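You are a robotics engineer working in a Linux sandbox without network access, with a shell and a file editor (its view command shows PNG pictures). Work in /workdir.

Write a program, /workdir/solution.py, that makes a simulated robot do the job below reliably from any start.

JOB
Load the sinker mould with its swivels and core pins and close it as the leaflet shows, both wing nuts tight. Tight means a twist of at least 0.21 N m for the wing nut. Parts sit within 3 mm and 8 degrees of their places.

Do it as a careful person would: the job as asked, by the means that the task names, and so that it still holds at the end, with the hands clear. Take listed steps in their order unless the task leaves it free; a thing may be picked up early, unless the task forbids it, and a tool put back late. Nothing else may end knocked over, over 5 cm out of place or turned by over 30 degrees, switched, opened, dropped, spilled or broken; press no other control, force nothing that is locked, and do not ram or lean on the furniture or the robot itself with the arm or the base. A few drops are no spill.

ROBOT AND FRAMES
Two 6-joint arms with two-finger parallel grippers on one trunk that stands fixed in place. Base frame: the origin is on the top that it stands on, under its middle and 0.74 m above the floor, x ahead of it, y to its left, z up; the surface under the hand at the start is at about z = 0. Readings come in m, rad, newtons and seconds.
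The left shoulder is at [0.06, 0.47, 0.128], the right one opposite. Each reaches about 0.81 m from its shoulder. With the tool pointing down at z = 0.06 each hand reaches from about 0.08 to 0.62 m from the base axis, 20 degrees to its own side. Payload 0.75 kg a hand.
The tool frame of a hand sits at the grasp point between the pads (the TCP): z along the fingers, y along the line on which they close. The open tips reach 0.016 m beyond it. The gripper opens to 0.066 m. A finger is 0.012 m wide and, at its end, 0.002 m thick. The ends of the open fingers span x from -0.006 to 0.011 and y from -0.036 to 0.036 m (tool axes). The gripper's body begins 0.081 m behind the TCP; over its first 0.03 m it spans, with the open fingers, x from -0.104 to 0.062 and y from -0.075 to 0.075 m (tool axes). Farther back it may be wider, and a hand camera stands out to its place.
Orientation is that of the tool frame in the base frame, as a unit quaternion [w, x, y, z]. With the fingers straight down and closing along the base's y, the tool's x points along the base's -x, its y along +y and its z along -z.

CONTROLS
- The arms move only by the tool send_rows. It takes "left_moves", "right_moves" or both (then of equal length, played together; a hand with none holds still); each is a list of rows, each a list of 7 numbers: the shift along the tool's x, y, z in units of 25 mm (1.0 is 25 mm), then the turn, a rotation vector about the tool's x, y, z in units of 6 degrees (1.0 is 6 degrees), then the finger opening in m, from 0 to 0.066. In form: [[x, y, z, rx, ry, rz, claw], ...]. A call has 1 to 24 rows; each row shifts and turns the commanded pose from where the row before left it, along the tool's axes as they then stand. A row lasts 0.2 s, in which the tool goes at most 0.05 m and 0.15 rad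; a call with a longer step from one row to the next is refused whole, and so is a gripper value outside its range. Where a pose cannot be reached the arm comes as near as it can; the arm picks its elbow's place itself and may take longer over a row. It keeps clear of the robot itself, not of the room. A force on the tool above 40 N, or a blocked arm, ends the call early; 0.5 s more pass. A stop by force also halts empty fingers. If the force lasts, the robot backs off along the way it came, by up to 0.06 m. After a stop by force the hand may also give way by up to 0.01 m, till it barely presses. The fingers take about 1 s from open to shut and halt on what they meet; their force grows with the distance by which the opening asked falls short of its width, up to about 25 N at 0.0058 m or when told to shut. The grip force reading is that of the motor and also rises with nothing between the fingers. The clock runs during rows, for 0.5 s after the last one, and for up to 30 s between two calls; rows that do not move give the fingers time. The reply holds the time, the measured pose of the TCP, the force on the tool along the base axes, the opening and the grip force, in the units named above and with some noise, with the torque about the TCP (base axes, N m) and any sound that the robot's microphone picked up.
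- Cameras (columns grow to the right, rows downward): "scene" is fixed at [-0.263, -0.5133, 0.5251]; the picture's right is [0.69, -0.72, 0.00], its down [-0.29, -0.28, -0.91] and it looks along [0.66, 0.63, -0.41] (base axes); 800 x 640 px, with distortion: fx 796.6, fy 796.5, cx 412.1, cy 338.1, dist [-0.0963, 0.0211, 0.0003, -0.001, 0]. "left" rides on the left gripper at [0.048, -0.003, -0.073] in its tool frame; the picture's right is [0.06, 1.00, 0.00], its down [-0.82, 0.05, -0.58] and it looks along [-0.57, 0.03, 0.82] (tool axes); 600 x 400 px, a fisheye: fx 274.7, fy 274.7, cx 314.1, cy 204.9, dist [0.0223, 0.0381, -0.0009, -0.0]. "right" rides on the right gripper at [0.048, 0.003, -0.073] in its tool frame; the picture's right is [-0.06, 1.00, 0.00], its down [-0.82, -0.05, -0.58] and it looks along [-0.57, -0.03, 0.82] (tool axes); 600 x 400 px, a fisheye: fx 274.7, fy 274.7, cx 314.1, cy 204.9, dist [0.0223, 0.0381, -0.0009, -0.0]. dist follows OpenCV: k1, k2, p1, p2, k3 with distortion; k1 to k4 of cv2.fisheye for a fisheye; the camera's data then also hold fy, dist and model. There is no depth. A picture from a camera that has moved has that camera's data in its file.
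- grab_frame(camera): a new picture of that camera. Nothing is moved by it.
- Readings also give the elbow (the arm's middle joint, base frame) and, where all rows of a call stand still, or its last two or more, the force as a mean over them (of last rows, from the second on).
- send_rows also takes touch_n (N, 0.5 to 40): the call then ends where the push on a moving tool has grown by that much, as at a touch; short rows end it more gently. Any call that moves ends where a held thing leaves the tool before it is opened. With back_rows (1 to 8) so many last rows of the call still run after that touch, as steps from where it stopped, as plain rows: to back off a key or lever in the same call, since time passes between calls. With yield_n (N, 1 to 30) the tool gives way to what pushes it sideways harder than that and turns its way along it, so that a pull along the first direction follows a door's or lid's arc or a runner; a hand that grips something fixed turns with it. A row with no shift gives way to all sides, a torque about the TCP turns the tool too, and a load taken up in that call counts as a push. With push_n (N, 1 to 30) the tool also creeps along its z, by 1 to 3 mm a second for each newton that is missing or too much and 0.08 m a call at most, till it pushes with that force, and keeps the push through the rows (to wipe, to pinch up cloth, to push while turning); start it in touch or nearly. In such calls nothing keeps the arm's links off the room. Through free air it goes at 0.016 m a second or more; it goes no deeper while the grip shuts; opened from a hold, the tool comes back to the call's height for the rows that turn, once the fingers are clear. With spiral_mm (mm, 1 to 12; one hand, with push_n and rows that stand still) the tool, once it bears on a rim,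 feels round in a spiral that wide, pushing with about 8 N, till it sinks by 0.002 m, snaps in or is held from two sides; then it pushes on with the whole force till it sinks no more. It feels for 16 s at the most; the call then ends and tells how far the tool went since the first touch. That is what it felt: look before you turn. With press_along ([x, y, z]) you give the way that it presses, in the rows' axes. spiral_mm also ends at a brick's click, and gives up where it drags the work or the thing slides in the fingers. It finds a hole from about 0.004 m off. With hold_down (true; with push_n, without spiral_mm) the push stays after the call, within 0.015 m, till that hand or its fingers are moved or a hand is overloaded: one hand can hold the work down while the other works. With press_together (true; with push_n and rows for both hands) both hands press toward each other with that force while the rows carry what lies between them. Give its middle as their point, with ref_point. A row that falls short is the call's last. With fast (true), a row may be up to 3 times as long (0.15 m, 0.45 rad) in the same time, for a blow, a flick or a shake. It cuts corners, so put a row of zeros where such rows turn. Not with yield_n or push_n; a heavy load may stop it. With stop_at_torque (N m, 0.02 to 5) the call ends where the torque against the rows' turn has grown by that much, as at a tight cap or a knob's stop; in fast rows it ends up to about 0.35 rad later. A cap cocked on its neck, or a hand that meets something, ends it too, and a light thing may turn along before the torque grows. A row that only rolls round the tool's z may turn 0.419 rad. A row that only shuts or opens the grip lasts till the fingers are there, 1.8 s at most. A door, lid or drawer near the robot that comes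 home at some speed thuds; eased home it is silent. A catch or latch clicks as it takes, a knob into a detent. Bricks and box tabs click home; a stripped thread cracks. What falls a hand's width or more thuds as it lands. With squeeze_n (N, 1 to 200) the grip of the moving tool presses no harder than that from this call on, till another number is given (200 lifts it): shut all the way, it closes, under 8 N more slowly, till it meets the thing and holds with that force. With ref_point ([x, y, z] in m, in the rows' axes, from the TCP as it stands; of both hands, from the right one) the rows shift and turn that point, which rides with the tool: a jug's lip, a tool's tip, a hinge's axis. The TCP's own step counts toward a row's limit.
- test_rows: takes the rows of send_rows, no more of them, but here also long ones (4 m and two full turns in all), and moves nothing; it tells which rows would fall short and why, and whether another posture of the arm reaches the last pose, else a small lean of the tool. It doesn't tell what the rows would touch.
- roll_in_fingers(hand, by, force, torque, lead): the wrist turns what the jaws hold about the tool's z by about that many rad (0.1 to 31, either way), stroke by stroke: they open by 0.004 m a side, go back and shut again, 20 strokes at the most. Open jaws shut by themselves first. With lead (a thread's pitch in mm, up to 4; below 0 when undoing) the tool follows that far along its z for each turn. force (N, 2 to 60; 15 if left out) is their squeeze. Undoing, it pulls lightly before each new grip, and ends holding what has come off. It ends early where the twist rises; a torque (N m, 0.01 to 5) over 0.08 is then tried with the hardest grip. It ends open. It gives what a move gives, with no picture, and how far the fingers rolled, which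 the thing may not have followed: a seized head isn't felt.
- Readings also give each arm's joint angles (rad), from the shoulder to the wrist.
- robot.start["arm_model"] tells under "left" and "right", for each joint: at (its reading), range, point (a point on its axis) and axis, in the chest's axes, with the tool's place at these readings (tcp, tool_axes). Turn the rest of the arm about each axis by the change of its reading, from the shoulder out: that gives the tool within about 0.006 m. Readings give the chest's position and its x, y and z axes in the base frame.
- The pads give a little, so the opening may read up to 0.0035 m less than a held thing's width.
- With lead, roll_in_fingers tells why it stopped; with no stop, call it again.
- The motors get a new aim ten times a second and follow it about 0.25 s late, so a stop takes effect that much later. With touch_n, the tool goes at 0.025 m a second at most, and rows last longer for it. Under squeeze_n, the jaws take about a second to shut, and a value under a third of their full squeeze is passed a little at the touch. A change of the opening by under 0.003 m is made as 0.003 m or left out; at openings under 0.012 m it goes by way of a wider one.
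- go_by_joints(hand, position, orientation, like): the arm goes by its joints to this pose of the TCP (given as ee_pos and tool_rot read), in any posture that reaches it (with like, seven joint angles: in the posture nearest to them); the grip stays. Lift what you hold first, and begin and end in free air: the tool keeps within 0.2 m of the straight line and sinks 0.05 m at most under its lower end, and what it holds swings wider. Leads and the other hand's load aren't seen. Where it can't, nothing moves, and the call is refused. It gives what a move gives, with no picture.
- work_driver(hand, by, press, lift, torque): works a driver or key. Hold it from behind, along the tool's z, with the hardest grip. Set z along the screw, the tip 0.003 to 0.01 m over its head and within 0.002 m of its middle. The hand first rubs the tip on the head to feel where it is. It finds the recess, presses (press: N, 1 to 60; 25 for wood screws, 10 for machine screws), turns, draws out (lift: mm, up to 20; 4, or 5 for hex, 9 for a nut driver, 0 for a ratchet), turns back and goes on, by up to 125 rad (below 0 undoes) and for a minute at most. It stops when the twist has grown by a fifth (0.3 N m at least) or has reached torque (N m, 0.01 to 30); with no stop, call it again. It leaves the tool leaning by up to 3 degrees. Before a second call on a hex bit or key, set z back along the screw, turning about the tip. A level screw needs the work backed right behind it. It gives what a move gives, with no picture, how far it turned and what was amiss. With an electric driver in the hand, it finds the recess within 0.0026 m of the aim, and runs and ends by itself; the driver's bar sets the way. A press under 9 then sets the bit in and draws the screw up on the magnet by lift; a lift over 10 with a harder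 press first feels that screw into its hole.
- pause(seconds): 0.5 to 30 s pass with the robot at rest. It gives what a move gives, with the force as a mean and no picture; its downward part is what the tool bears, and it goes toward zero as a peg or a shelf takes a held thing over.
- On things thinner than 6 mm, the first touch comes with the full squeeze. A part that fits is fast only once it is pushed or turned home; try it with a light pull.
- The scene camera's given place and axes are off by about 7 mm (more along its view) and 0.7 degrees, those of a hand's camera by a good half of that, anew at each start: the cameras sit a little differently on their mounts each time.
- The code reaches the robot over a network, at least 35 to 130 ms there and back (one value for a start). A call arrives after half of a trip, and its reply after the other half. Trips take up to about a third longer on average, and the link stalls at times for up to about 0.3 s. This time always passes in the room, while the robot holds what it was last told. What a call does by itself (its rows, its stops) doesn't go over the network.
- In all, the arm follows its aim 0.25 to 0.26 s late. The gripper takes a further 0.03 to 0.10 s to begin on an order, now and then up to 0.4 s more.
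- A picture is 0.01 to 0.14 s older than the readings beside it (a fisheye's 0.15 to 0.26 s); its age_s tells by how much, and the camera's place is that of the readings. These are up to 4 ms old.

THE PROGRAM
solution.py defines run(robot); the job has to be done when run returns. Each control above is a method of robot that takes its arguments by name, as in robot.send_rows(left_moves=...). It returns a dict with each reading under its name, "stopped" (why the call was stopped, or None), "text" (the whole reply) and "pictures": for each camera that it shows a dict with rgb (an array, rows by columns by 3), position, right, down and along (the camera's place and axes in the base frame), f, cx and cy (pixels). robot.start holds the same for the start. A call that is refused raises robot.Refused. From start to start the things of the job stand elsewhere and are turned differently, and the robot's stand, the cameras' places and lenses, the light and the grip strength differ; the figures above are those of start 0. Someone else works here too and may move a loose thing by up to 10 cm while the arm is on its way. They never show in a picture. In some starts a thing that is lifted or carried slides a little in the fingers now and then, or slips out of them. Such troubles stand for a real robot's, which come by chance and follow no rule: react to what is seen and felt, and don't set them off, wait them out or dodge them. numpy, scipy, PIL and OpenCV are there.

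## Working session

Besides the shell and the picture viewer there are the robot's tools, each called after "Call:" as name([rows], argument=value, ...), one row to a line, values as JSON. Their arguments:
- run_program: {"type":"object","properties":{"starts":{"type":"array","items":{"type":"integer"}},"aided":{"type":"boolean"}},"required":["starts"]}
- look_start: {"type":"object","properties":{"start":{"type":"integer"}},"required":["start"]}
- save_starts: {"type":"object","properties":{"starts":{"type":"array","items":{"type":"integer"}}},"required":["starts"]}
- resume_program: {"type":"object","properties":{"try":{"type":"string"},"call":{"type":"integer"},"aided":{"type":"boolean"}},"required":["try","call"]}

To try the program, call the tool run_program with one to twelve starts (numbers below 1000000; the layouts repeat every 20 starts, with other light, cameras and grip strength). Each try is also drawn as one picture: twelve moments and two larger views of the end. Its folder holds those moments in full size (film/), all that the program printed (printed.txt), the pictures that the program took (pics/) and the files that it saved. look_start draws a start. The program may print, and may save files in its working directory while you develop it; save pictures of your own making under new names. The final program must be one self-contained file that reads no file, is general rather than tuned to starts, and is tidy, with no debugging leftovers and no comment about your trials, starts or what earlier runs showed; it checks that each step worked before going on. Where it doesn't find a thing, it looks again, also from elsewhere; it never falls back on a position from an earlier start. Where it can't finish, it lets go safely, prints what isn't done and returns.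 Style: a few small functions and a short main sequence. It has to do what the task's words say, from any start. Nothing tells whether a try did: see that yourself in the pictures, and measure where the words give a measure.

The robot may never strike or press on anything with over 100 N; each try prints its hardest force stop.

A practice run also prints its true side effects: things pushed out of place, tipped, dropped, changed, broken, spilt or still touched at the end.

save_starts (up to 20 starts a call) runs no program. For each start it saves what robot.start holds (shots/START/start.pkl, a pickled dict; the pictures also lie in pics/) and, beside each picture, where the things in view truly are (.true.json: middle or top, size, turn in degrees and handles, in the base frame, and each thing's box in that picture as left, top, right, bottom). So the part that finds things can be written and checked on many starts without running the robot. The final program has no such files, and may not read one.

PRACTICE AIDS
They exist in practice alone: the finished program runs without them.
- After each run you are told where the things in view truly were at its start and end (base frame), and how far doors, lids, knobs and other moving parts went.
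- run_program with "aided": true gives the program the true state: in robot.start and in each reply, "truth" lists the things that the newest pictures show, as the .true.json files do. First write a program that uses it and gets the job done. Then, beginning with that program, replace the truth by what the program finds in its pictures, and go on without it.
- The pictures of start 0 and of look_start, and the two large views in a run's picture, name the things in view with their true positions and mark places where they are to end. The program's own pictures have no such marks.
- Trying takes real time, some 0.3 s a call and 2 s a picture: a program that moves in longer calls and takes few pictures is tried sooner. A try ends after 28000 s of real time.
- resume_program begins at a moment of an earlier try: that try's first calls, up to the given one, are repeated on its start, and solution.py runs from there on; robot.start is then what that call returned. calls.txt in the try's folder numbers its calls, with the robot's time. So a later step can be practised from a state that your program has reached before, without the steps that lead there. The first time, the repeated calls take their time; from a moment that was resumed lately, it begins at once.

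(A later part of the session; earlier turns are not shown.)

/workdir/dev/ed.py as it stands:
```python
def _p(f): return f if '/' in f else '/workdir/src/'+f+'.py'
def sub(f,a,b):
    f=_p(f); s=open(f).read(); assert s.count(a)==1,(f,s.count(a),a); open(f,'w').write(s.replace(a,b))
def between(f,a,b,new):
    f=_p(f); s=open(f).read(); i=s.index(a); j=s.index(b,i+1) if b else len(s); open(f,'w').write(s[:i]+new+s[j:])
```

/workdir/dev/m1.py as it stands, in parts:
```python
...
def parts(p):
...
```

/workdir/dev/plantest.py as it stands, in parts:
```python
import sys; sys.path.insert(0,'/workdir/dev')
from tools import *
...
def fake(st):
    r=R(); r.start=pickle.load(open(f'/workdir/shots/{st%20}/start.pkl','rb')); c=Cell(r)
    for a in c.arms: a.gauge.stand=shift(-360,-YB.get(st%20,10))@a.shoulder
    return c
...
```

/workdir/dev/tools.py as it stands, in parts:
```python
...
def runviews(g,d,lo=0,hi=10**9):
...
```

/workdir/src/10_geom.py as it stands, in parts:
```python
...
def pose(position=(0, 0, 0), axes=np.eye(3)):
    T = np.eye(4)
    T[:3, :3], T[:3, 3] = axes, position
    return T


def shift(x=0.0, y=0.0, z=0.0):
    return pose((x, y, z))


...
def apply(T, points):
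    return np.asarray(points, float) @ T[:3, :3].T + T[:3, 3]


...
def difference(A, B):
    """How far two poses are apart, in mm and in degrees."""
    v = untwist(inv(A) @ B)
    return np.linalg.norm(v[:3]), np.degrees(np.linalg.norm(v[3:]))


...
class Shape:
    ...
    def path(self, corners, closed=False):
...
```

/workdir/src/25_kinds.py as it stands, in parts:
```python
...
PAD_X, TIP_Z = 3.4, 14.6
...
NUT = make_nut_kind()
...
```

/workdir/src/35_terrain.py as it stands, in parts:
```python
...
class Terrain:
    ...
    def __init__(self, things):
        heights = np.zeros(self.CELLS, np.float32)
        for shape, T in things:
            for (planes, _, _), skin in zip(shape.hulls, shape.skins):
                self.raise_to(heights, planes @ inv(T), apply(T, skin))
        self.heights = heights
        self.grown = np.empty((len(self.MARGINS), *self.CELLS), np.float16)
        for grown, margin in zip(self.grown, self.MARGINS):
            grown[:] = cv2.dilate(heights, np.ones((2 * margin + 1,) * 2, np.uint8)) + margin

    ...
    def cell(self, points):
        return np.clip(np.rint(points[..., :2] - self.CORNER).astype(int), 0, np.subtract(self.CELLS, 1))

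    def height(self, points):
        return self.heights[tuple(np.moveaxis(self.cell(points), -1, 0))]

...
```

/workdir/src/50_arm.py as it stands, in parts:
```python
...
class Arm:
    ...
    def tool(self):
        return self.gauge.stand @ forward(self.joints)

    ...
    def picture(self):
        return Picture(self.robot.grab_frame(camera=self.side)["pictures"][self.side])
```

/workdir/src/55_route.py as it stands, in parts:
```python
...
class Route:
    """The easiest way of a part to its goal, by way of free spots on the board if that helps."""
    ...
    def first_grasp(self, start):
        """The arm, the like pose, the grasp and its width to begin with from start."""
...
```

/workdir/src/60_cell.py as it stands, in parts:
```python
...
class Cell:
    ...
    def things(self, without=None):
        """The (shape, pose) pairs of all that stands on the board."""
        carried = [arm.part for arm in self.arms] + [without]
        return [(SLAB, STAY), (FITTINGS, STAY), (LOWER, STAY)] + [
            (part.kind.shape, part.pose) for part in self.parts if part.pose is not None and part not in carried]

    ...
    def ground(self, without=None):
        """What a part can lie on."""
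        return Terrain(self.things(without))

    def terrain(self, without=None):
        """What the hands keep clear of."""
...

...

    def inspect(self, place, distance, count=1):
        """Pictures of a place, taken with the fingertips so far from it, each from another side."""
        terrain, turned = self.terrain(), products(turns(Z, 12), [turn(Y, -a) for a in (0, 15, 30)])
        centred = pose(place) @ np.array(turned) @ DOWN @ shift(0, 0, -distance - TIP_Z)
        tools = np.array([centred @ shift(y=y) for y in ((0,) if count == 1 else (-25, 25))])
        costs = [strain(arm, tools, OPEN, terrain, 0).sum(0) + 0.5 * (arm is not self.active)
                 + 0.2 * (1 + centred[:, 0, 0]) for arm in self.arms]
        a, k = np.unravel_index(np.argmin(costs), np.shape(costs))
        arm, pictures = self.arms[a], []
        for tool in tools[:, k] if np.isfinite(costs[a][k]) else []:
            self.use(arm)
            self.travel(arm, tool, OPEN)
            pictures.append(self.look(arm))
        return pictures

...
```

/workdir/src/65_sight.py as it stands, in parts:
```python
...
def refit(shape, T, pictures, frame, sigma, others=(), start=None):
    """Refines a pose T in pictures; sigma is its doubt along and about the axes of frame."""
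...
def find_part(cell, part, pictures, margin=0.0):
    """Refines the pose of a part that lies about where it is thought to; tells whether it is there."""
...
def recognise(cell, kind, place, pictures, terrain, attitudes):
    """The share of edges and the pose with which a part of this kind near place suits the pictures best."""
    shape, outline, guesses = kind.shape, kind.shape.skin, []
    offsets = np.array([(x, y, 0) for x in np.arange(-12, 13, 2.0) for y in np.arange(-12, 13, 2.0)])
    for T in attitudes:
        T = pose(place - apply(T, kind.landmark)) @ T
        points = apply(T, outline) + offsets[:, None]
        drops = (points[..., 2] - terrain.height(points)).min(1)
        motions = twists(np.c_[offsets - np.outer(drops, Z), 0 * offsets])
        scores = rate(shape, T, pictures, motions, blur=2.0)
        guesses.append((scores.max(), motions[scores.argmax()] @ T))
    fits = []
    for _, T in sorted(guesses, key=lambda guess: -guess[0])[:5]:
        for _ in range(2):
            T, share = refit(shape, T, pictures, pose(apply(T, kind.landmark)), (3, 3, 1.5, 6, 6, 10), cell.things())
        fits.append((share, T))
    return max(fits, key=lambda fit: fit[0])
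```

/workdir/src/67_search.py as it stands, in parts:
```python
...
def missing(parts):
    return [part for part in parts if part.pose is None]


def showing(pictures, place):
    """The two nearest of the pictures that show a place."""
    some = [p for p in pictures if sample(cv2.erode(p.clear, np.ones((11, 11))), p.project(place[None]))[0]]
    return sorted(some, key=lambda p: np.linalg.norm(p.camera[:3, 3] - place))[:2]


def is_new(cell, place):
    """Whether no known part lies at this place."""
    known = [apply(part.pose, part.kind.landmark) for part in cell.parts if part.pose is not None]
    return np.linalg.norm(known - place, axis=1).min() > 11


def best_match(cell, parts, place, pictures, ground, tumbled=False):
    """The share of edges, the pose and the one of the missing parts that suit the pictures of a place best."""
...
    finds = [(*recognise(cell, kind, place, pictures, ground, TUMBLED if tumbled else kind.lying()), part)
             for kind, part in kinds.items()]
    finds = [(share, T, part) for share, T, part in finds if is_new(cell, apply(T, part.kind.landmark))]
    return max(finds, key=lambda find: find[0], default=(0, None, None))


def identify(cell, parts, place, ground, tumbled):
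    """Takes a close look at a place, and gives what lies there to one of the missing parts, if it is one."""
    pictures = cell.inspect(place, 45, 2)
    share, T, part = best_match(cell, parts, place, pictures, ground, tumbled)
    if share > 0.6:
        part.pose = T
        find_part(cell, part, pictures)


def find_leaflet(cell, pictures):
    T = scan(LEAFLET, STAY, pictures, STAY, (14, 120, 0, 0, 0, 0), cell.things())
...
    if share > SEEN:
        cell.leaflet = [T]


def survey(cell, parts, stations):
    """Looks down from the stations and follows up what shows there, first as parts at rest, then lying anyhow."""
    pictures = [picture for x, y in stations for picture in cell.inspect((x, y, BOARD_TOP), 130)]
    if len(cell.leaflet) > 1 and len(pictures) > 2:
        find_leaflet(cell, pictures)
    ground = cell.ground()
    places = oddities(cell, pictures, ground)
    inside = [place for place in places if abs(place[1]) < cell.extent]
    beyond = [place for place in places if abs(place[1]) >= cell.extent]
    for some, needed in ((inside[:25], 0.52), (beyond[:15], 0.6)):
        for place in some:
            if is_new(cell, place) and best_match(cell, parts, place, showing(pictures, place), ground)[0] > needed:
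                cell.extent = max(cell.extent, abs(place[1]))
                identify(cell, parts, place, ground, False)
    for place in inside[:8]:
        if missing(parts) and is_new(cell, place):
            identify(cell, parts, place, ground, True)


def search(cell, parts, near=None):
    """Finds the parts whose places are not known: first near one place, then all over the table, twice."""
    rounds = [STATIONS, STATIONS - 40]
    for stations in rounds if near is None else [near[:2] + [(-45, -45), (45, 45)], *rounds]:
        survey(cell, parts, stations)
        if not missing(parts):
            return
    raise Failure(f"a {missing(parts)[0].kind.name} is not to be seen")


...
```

```bash
cd /workdir && python3 - <<'EOF'
import sys; sys.path.insert(0,'/workdir/dev')
from ed import *
sub('65_sight','''    offsets = np.array([(x, y, 0) for x in np.arange(-12, 13, 2.0) for y in np.arange(-12, 13, 2.0)])
''','''    offsets = np.array([(x, y, 0) for x in np.arange(-12, 13, 2.0) for y in np.arange(-12, 13, 2.0)])
''')
sub('65_sight','(points[..., 2] - terrain.height(points)).min(1)','(points[..., 2] - terrain.height(points, worn=True)).min(1)')
sub('65_sight','''key=lambda guess: -guess[0])[:5]:
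        for _ in range(2):''','''key=lambda guess: -guess[0])[:5 + len(guesses) // 50]:
        for _ in range(3):''')
sub('35_terrain','''        self.heights = heights
''','''        self.heights, self.worn = heights, cv2.erode(heights, np.ones((5, 5), np.uint8))
''')
sub('35_terrain','''    def height(self, points):
        return self.heights[tuple''','''    def height(self, points, worn=False):
        """The height under each point; worn takes 2 mm off the sides of all that stands up."""
        return (self.worn if worn else self.heights)[tuple''')
sub('60_cell','def inspect(self, place, distance, count=1):','def inspect(self, place, distance, count=1, facing=X):')
sub('60_cell','0.2 * (1 + centred[:, 0, 0])','0.2 * (1 + centred[:, :3, 0] @ facing)')
between('67_search','def is_new(','def best_match(','''def is_new(cell, place, room=11):
    """Whether no known part lies within so many mm of this place."""
    known = [apply(part.pose, part.kind.landmark) for part in cell.parts if part.pose is not None]
    return np.linalg.norm(known - place, axis=1).min() > room


''')
between('67_search','def identify(','def find_leaflet(','''def identify(cell, parts, place, ground, tumbled):
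    """Takes a close look at a place, and gives what lies there to one of the missing parts, if it is one."""
    distance = 45 if abs(place[1]) < cell.extent else 100
    pictures = cell.inspect(place, distance, 2)
    share, T, part = best_match(cell, parts, place, pictures, ground, tumbled)
    if 0.45 < share < 0.7:
        pictures += cell.inspect(place, distance, 2, Y)
        _, share = refit(part.kind.shape, T, pictures[2:], pose(T[:3, 3]), (1, 1, 1, 3, 3, 3), cell.things())
    if share > 0.45:
        part.pose, cell.extent = T, max(cell.extent, abs(T[1, 3]))
        find_part(cell, part, pictures)


''')
between('67_search','''    for some, needed in ((inside[:25]''','def search(','''    for place in inside[:25] + beyond[:15]:
        if is_new(cell, place) and best_match(cell, parts, place, showing(pictures, place), ground)[0] > 0.52:
            identify(cell, parts, place, ground, False)
    for place in [place for place in inside if is_new(cell, place, 22)][:8]:
        if missing(parts) and is_new(cell, place):
            identify(cell, parts, place, ground, True)


''')
EOF
cat > /tmp/t.py <<'EOF'
import sys; sys.path.insert(0,'/workdir/dev')
from plantest import *
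V={v['n']:v for v in runviews(globals(),'runs/036_start72')}
c=fake(72); c.leaflet=[shift(7,-27,4)]; g=c.ground()
for p in c.parts[:10]: p.pose=p.goal
P=[picture(globals(),V[n]) for n in (90,92)]
s,T,p=best_match(c,c.parts[12:],np.array((168,-337,6.)),P,g,True); print(s,T[:3,2],T[:3,0]); p.pose=T
print(find_part(c,p,P),difference(T,p.pose))
for ns in ((157,159),(242,244)): print(refit(NUT.shape,T,[picture(globals(),V[n]) for n in ns],pose(T[:3,3]),(1,1,1,3,3,3),c.things())[1])
r=Route(c.arms,p,c.terrain(p)); a,S,G,w=r.first_grasp(p.pose); tool=S@G; print(a.side,w,tool[:3,:3].T,apply(tool,(PAD_X,0,TIP_Z)),'in nut',G[:3,:3].T,apply(G,(PAD_X,0,TIP_Z)))
EOF
python3 /tmp/t.py
```

```text
0.6771718849151007 [ 0.18 -0.9   0.4 ] [ 0.46 -0.28 -0.84]
True (np.float64(0.23466053720186622), np.float64(0.5017197247695622))
0.05582294928078152
0.00020221211701621292
right 16.810942004808467 [[-0.92  0.29  0.25]
 [ 0.25  0.95 -0.17]
 [-0.29 -0.1  -0.95]] [ 159.48 -330.57   12.86] in nut [[-0.72 -0.61 -0.32]
 [-0.01  0.47 -0.88]
 [ 0.69 -0.64 -0.35]] [-0.53  0.97  6.18]
```

```bash
cd /workdir; ls; ls dev runs | tail -80; wc -l src/*.py
```

```text
build.py
dev
pics
runs
shots
solution.py
src
start0
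x2.py
x3.py
x4.py
x5.py
x6.py
x7.py
x8.py
x9.py

runs:
002_start1
003_start14
004_start14
005_start14
006_start1
006_start14
007_start0
007_start13
007_start14
008_start0
008_start1
008_start13
009_start1
010_start1
011_start1
012_start1
013_start1
014_start1
015_start1
016_start1
017_start1
018_start1
018_start14
019_start1
020_start0
020_start13
020_start2
020_start6
020_start7
020_start8
022_start13
022_start2
022_start6
023_start13
023_start2
024_start22
024_start27
024_start33
024_start40
025_start22
025_start27
025_start33
025_start40
026_start22
026_start27
026_start33
026_start40
027_start22
028_start22
029_start22
030_start22
031_start22
032_start22
033_start21
033_start27
033_start33
033_start40
034_start33
035_start42
035_start46
035_start48
035_start58
036_start66
036_start67
036_start68
036_start70
036_start72
036_start74
036_start78
036_start79
  170 src/10_geom.py
  128 src/20_shapes.py
  124 src/25_kinds.py
  179 src/30_vision.py
   60 src/35_terrain.py
   61 src/40_kinematics.py
  103 src/45_gauge.py
  175 src/50_arm.py
  113 src/55_route.py
  112 src/60_cell.py
  144 src/65_sight.py
   88 src/67_search.py
  178 src/70_moves.py
   77 src/75_nuts.py
   69 src/80_main.py
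 1781 total
```

```bash
cd /workdir; cat src/60_cell.py src/65_sight.py src/67_search.py
```

```text
# ---------------------------------------------------------------------- cell

SLAB, FITTINGS, LOWER = Shape().box((-150, 150), (-380, 380), (0, BOARD_TOP)), make_fittings(), make_lower()
LEAFLET, CLUTTER, MAST = make_leaflet(), make_clutter(), Shape().lathe((0, 0, 0), Z, [(0, 55), (500, 55)])


class Cell:
    """The two arms and what is known of the things on the table."""

    def __init__(self, robot):
        self.arms = [Arm(robot, side) for side in ("left", "right")]
        self.parts = make_parts()
        self.leaflet = [shift(y=-90), shift(y=90)]      # where it may stand
        self.extent = 440                               # how far to each side the table is taken to be free
        self.active = None

    def things(self, without=None):
        """The (shape, pose) pairs of all that stands on the board."""
        carried = [arm.part for arm in self.arms] + [without]
        return [(SLAB, STAY), (FITTINGS, STAY), (LOWER, STAY)] + [
            (part.kind.shape, part.pose) for part in self.parts if part.pose is not None and part not in carried]

    @property
    def obstacles(self):
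        return [(LEAFLET, T) for T in self.leaflet] + [(MAST, self.arms[0].gauge.stand @ inv(self.arms[0].shoulder))]

    def ground(self, without=None):
        """What a part can lie on."""
        return Terrain(self.things(without))

    def terrain(self, without=None):
        """What the hands keep clear of."""
        return Terrain(self.things(without) + self.obstacles + [(CLUTTER, T @ shift(y=self.extent)) for T in turns(Z, 2)])

    def look(self, arm):
        """A picture from the hand's camera, placed in the board's frame."""
        picture = arm.picture()
        picture.camera, picture.fingers = arm.gauge.mount, fingers_at(np.eye(4), arm.opening)
        picture.screen(picture.fingers + ([(arm.part.kind.shape, arm.held)] if arm.part else []))
        arm.views = arm.views[-2:] + [copy(picture)] if arm.part else []
        picture.share = arm.gauge.update(picture, arm.reading, self.things())
        picture.fingers = fingers_at(arm.tool, arm.opening)
        return picture

    def inspect(self, place, distance, count=1, facing=X):
        """Pictures of a place, taken with the fingertips so far from it, each from another side."""
        terrain, turned = self.terrain(), products(turns(Z, 12), [turn(Y, -a) for a in (0, 15, 30)])
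        centred = pose(place) @ np.array(turned) @ DOWN @ shift(0, 0, -distance - TIP_Z)
        tools = np.array([centred @ shift(y=y) for y in ((0,) if count == 1 else (-25, 25))])
        costs = [strain(arm, tools, OPEN, terrain, 0).sum(0) + 0.5 * (arm is not self.active)
                 + 0.2 * (1 + centred[:, :3, 0] @ facing) for arm in self.arms]
        a, k = np.unravel_index(np.argmin(costs), np.shape(costs))
        arm, pictures = self.arms[a], []
        for tool in tools[:, k] if np.isfinite(costs[a][k]) else []:
            self.use(arm)
            self.travel(arm, tool, OPEN)
            pictures.append(self.look(arm))
        return pictures

    def get_bearings(self, arm):
        """Finds where the camera sits on the hand and where the board lies."""
        arm.take_over()
        for step in ((-40, 0, 20), (70, 0, 0), (-30, 0, -50), (0, 0, 30)):
            pictures, openings = [], []
            for opening in (14, 36, OPEN):
                arm.grip(opening)
                arm.send([arm.aim] * 2)
                pictures.append(arm.picture())
                openings.append(arm.opening)
            mount, _ = find_mount(arm.side, pictures, openings)
            picture = pictures[-1]
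            picture.camera = mount
            picture.screen(fingers_at(np.eye(4), arm.opening))
            gauges = [Gauge(shift(-360, y) @ arm.shoulder, mount) for y in range(-180, 181, 60)]
            for gauge in gauges:
                gauge.covariance[1, 1] = 30 ** 2
            shares = [gauge.update(picture, arm.reading, self.things(), 0) for gauge in gauges]
            if max(shares) > 0.55:
                arm.gauge = gauges[np.argmax(shares)]
                return
            arm.glide(shift(*step) @ arm.tool, 0.4)
        raise Failure("the board is not to be seen")

    def park(self, arm):
        self.travel(arm, arm.gauge.stand @ shift(340, 0, 90) @ DOWN)

    def use(self, arm):
        """Gets the other arm out of this one's way."""
        if self.active is not arm:
            self.park(self.arms[arm is self.arms[0]])
            self.active = arm

    def travel(self, arm, tool, opening=None):
        """Takes the hand to tool, over whatever is in the way, and sets the fingers as it goes."""
        arm.asked = arm.asked if opening is None else opening
        terrain, (local, _) = self.terrain(), hand_points(max(arm.opening, arm.asked))
        if arm.part:
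            local = np.vstack([local, apply(arm.held, arm.part.kind.shape.skin)])
        end, ways = np.clip(arm.joints_for(tool), *LIMITS.T), []
        for level in (0, 70, 85, 100, 115, 135, 160, 200):
            raised = [shift(z=max(level - T[2, 3], 0)) @ T for T in (arm.tool, tool)]
            corners = [np.clip(arm.joints_for(T), *LIMITS.T) for T in raised] + [end]
            for corner, q in zip(corners, (arm.joints, end)):
                corner[5] = q[5] if abs(corner[5] - q[5]) > 2 else corner[5]
            poses = arm.gauge.stand @ forward(np.linspace(corners[0], corners[1], 60))
            points = local @ poses[:, :3, :3].transpose(0, 2, 1) + poses[:, None, :3, 3]
            ways.append((terrain.crowding(points, 6).max(), level, corners))
            if ways[-1][0] == 0:
                break
        arm.swing(min(ways, key=lambda way: way[:2])[2], 0.6 if arm.part else 0.9)


# ------------------------------------------------------------- finding parts

SEEN = 0.4          # the share of a part's edges that shows it to be there
GLIMPSED = 0.27     # the like for a part that has been felt to go in


def refit(shape, T, pictures, frame, sigma, others=(), start=None):
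    """Refines a pose T in pictures; sigma is its doubt along and about the axes of frame."""
    moved = frame if start is None else start @ inv(T) @ frame
    for reaches in ((4, 3), (2, 1.5, 1.5)):
        views = []
        for picture in pictures:
            points, tangents = visible_edges(picture, [(shape, moved @ inv(frame) @ T)],
                                             list(others) + picture.fingers, picture.frame)
            views.append((picture, apply(inv(moved), points), tangents @ moved[:3, :3]))
        moved, share, _ = fit_edges(views, moved, sigma, reaches, prior=frame)
    change = twist(untwist(inv(T) @ moved @ inv(frame) @ T))
    return T @ change @ twist(np.r_[0, 0, 0, -shape.axis * (shape.axis @ untwist(change)[3:])]), share


def agreement(shape, T, pictures, others=()):
    """The share of the shape's edges that the pictures show when it is left at T."""
    return refit(shape, T, pictures, T, np.full(6, 0.01), others)[1]


def rate(shape, T, pictures, motions, others=(), blur=1.5):
    """How well the shape suits the pictures after each of several small motions from T."""
    scores, count = np.zeros(len(motions)), 0
    for picture in pictures:
        points, tangents = visible_edges(picture, [(shape, T)], list(others) + picture.fingers, picture.frame)
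        some = np.random.default_rng(0).permutation(len(points))[:100]
        if len(some) > 5:
            scores += len(some) * edge_score(picture, points[some], tangents[some], motions, blur, picture.frame)
            count += len(some)
    return scores / (count + 10)


def scan(shape, T, pictures, frame, spans, others=()):
    """The pose on a grid around T that suits the pictures best; spans are mm along and degrees about frame's axes."""
    lever = np.linalg.norm(apply(inv(frame) @ T, shape.points), axis=1).mean()
    spans, steps = np.r_[spans[:3], np.radians(spans[3:])], np.r_[1, 1, 1, np.full(3, 1 / lever)]
    grid = np.stack(np.meshgrid(*[np.arange(-n, n + 1) for n in spans // steps]), -1).reshape(-1, 6) * steps
    motions = frame @ twists(grid) @ inv(frame)
    scores = rate(shape, T, pictures, motions, others) * (1 - 0.05 * np.linalg.norm(grid / (spans + 1e-9), axis=1))
    return motions[scores.argmax()] @ T


def settle(kind, T, terrain):
    """T, made exact if the part seems to rest on a level surface in one of its usual ways."""
    outline = apply(T, kind.shape.skin)
    ground = terrain.height(outline).max()
    rest = max(products(kind.rests, kind.alike), key=lambda rest: rest[2, :3] @ T[2, :3])
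    up = T[:3, :3] @ rest[2, :3]
    settled = pose((*T[:2, 3], ground + rest[2, 3]), twist(np.r_[0, 0, 0, np.cross(up, Z)])[:3, :3] @ T[:3, :3])
    feet = apply(settled, kind.shape.skin[apply(rest, kind.shape.skin)[:, 2] < 1])
    is_near = abs(outline[:, 2].min() - ground) < 3 and angle(up, Z) < 12
    return settled if is_near and np.all(terrain.height(feet) > ground - 1) else T


def expectation(cell, part):
    """Poses to look for a part round, how far to scan from them, its doubt after that, and the share that shows it."""
    kind, T = part.kind, part.pose
    if kind.entry < 4 or np.hypot(*(T - part.goal)[:2, 3]) > 4:
        spans = (4, 4, 0, 0, 0, 0 if abs(kind.shape.axis @ T[2, :3]) > 0.9 else 8)
        return [settle(kind, T, cell.ground(part))], spans, (2, 2, 0.6, 1.5, 1.5, 5), SEEN
    if kind is NUT:
        return [part.goal @ turn(Z, a) for a in range(0, 180, 30)], (0, 0, 7, 0, 0, 15), (0.6, 0.6, 1.5, 3, 3, 8), SEEN
    heights = np.arange(3, np.clip(T[2, 3] - part.goal[2, 3], 0, kind.entry) + 4, 8)
    return [shift(z=z) @ part.goal for z in heights], (0, 0, 4, 0, 0, 0), (0.4, 0.4, 1.5, 1, 1, 1), GLIMPSED


def find_part(cell, part, pictures, margin=0.0):
    """Refines the pose of a part that lies about where it is thought to; tells whether it is there."""
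    shape, others, fits = part.kind.shape, cell.things(part), []
    guesses, spans, sigma, needed = expectation(cell, part)
    for T in guesses:
        T = scan(shape, T, pictures, pose(T[:3, 3]), spans, others)
        fits.append(refit(shape, T, pictures, pose(T[:3, 3]), sigma, others))
    part.pose, share = max(fits, key=lambda fit: fit[1])
    return share > needed + margin


def see_held(arm, pictures, slid=False):
    """Where the part sits in the fingers, and the share of edges that agree, if it has slid or if it has not."""
    shape = arm.part.kind.shape
    if slid:
        start = scan(shape, arm.held, pictures, pose(PAD), (0, 0, 9, 0, 20, 0))
        return refit(shape, arm.held, pictures, pose(PAD), (1.5, 0.4, 4, 1.5, 10, 1.5), start=start)
    ray = unit((PAD - arm.gauge.mount[:3, 3]) * (1, 0, 1))
    return refit(shape, arm.held, pictures, pose(PAD, np.c_[np.cross(Y, ray), Y, ray]), (1.5, 0.4, 0.15, 2, 4, 2))


def has_slid(arm, pictures):
    """Whether the pictures show the held part clearly better elsewhere in the fingers than where it was."""
    known = len(arm.views) > len(pictures)
    share = agreement(arm.part.kind.shape, arm.held, pictures) if known else see_held(arm, pictures)[1]
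    return share < 0.7 and see_held(arm, pictures, True)[1] > max(share + 0.15, 0.5)


def oddness(cell, picture):
    """For each pixel, how much the edges round it run all ways without a known thing to explain them."""
    gx, gy = (g / picture.light[..., None] for g in picture.gradient(1.2))
    things = cell.things()
    weight = (picture.clear & ~picture.cover(things[3:] + cell.obstacles, 2)) / (0.002 + (gx ** 2 + gy ** 2).sum(2))
    weight *= 1 - 0.5 * picture.cover(things[1:3], 2)
    xx, xy, yy = (cv2.GaussianBlur((a * b).sum(2) * weight, (0, 0), 6) for a, b in ((gx, gx), (gx, gy), (gy, gy)))
    return (xx + yy) / 2 - np.hypot((xx - yy) / 2, xy)


def oddities(cell, pictures, terrain):
    """The places where the pictures show something unknown, the plainest first."""
    spots, places = [], []
    for picture in pictures:
        odd = oddness(cell, picture)
        for row, column in zip(*np.nonzero((odd >= cv2.dilate(odd, np.ones((19, 19)))) & (odd > 0.08))):
            ray = picture.camera[:3, 3] + np.arange(40, 400)[:, None] * picture.rays([column, row])
            met = ray[ray[:, 2] < terrain.height(ray) + 6]
            if len(met) and np.all(np.abs(met[0, :2]) < (280, 560)):
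                spots.append((odd[row, column], met[0]))
    for _, place in sorted(spots, key=lambda spot: -spot[0]):
        if all(np.linalg.norm(place - other) > 14 for other in places):
            places.append(place)
    return places


def recognise(cell, kind, place, pictures, terrain, attitudes):
    """The share of edges and the pose with which a part of this kind near place suits the pictures best."""
    shape, outline, guesses = kind.shape, kind.shape.skin, []
    offsets = np.array([(x, y, 0) for x in np.arange(-12, 13, 2.0) for y in np.arange(-12, 13, 2.0)])
    for T in attitudes:
        T = pose(place - apply(T, kind.landmark)) @ T
        points = apply(T, outline) + offsets[:, None]
        drops = (points[..., 2] - terrain.height(points, worn=True)).min(1)
        motions = twists(np.c_[offsets - np.outer(drops, Z), 0 * offsets])
        scores = rate(shape, T, pictures, motions, blur=2.0)
        guesses.append((scores.max(), motions[scores.argmax()] @ T))
    fits = []
    for _, T in sorted(guesses, key=lambda guess: -guess[0])[:5 + len(guesses) // 50]:
        for _ in range(3):
            T, share = refit(shape, T, pictures, pose(apply(T, kind.landmark)), (3, 3, 1.5, 6, 6, 10), cell.things())
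        fits.append((share, T))
    return max(fits, key=lambda fit: fit[0])


STATIONS = np.array([(x, y) for k, y in enumerate((-340, -140, 60, 260)) for x in (-90, 30, 150)[::(-1) ** k]])
TUMBLED = twists(np.c_[np.zeros((1500, 3)), Rotation.random(1500, random_state=0).as_rotvec()])


def missing(parts):
    return [part for part in parts if part.pose is None]


def showing(pictures, place):
    """The two nearest of the pictures that show a place."""
    some = [p for p in pictures if sample(cv2.erode(p.clear, np.ones((11, 11))), p.project(place[None]))[0]]
    return sorted(some, key=lambda p: np.linalg.norm(p.camera[:3, 3] - place))[:2]


def is_new(cell, place, room=11):
    """Whether no known part lies within so many mm of this place."""
    known = [apply(part.pose, part.kind.landmark) for part in cell.parts if part.pose is not None]
    return np.linalg.norm(known - place, axis=1).min() > room


def best_match(cell, parts, place, pictures, ground, tumbled=False):
    """The share of edges, the pose and the one of the missing parts that suit the pictures of a place best."""
    kinds = {part.kind: part for part in missing(parts) if pictures}
    finds = [(*recognise(cell, kind, place, pictures, ground, TUMBLED if tumbled else kind.lying()), part)
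             for kind, part in kinds.items()]
    finds = [(share, T, part) for share, T, part in finds if is_new(cell, apply(T, part.kind.landmark))]
    return max(finds, key=lambda find: find[0], default=(0, None, None))


def identify(cell, parts, place, ground, tumbled):
    """Takes a close look at a place, and gives what lies there to one of the missing parts, if it is one."""
    distance = 45 if abs(place[1]) < cell.extent else 100
    pictures = cell.inspect(place, distance, 2)
    share, T, part = best_match(cell, parts, place, pictures, ground, tumbled)
    if 0.45 < share < 0.7:
        pictures += cell.inspect(place, distance, 2, Y)
        _, share = refit(part.kind.shape, T, pictures[2:], pose(T[:3, 3]), (1, 1, 1, 3, 3, 3), cell.things())
    if share > 0.45:
        part.pose, cell.extent = T, max(cell.extent, abs(T[1, 3]))
        find_part(cell, part, pictures)


def find_leaflet(cell, pictures):
    T = scan(LEAFLET, STAY, pictures, STAY, (14, 120, 0, 0, 0, 0), cell.things())
    T, share = refit(LEAFLET, T, pictures, shift(172) @ T, (3, 3, 0.5, 0.2, 1, 1), cell.things())
    if share > SEEN:
        cell.leaflet = [T]


def survey(cell, parts, stations):
    """Looks down from the stations and follows up what shows there, first as parts at rest, then lying anyhow."""
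    pictures = [picture for x, y in stations for picture in cell.inspect((x, y, BOARD_TOP), 130)]
    if len(cell.leaflet) > 1 and len(pictures) > 2:
        find_leaflet(cell, pictures)
    ground = cell.ground()
    places = oddities(cell, pictures, ground)
    inside = [place for place in places if abs(place[1]) < cell.extent]
    beyond = [place for place in places if abs(place[1]) >= cell.extent]
    for place in inside[:25] + beyond[:15]:
        if is_new(cell, place) and best_match(cell, parts, place, showing(pictures, place), ground)[0] > 0.52:
            identify(cell, parts, place, ground, False)
    for place in [place for place in inside if is_new(cell, place, 22)][:8]:
        if missing(parts) and is_new(cell, place):
            identify(cell, parts, place, ground, True)


def search(cell, parts, near=None):
    """Finds the parts whose places are not known: first near one place, then all over the table, twice."""
    rounds = [STATIONS, STATIONS - 40]
    for stations in rounds if near is None else [near[:2] + [(-45, -45), (45, 45)], *rounds]:
        survey(cell, parts, stations)
        if not missing(parts):
            return
    raise Failure(f"a {missing(parts)[0].kind.name} is not to be seen")


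def find_again(cell, part):
    """Looks for a part where it was last seen, and then farther afield."""
    if part.last_seen is None:
        return search(cell, [part])
    place = apply(part.last_seen, part.kind.landmark)
    pictures = cell.inspect(place, 45, 2)
    part.pose = part.last_seen
    if not find_part(cell, part, pictures, 0.1):
        part.pose = None
        search(cell, [part], place)
```

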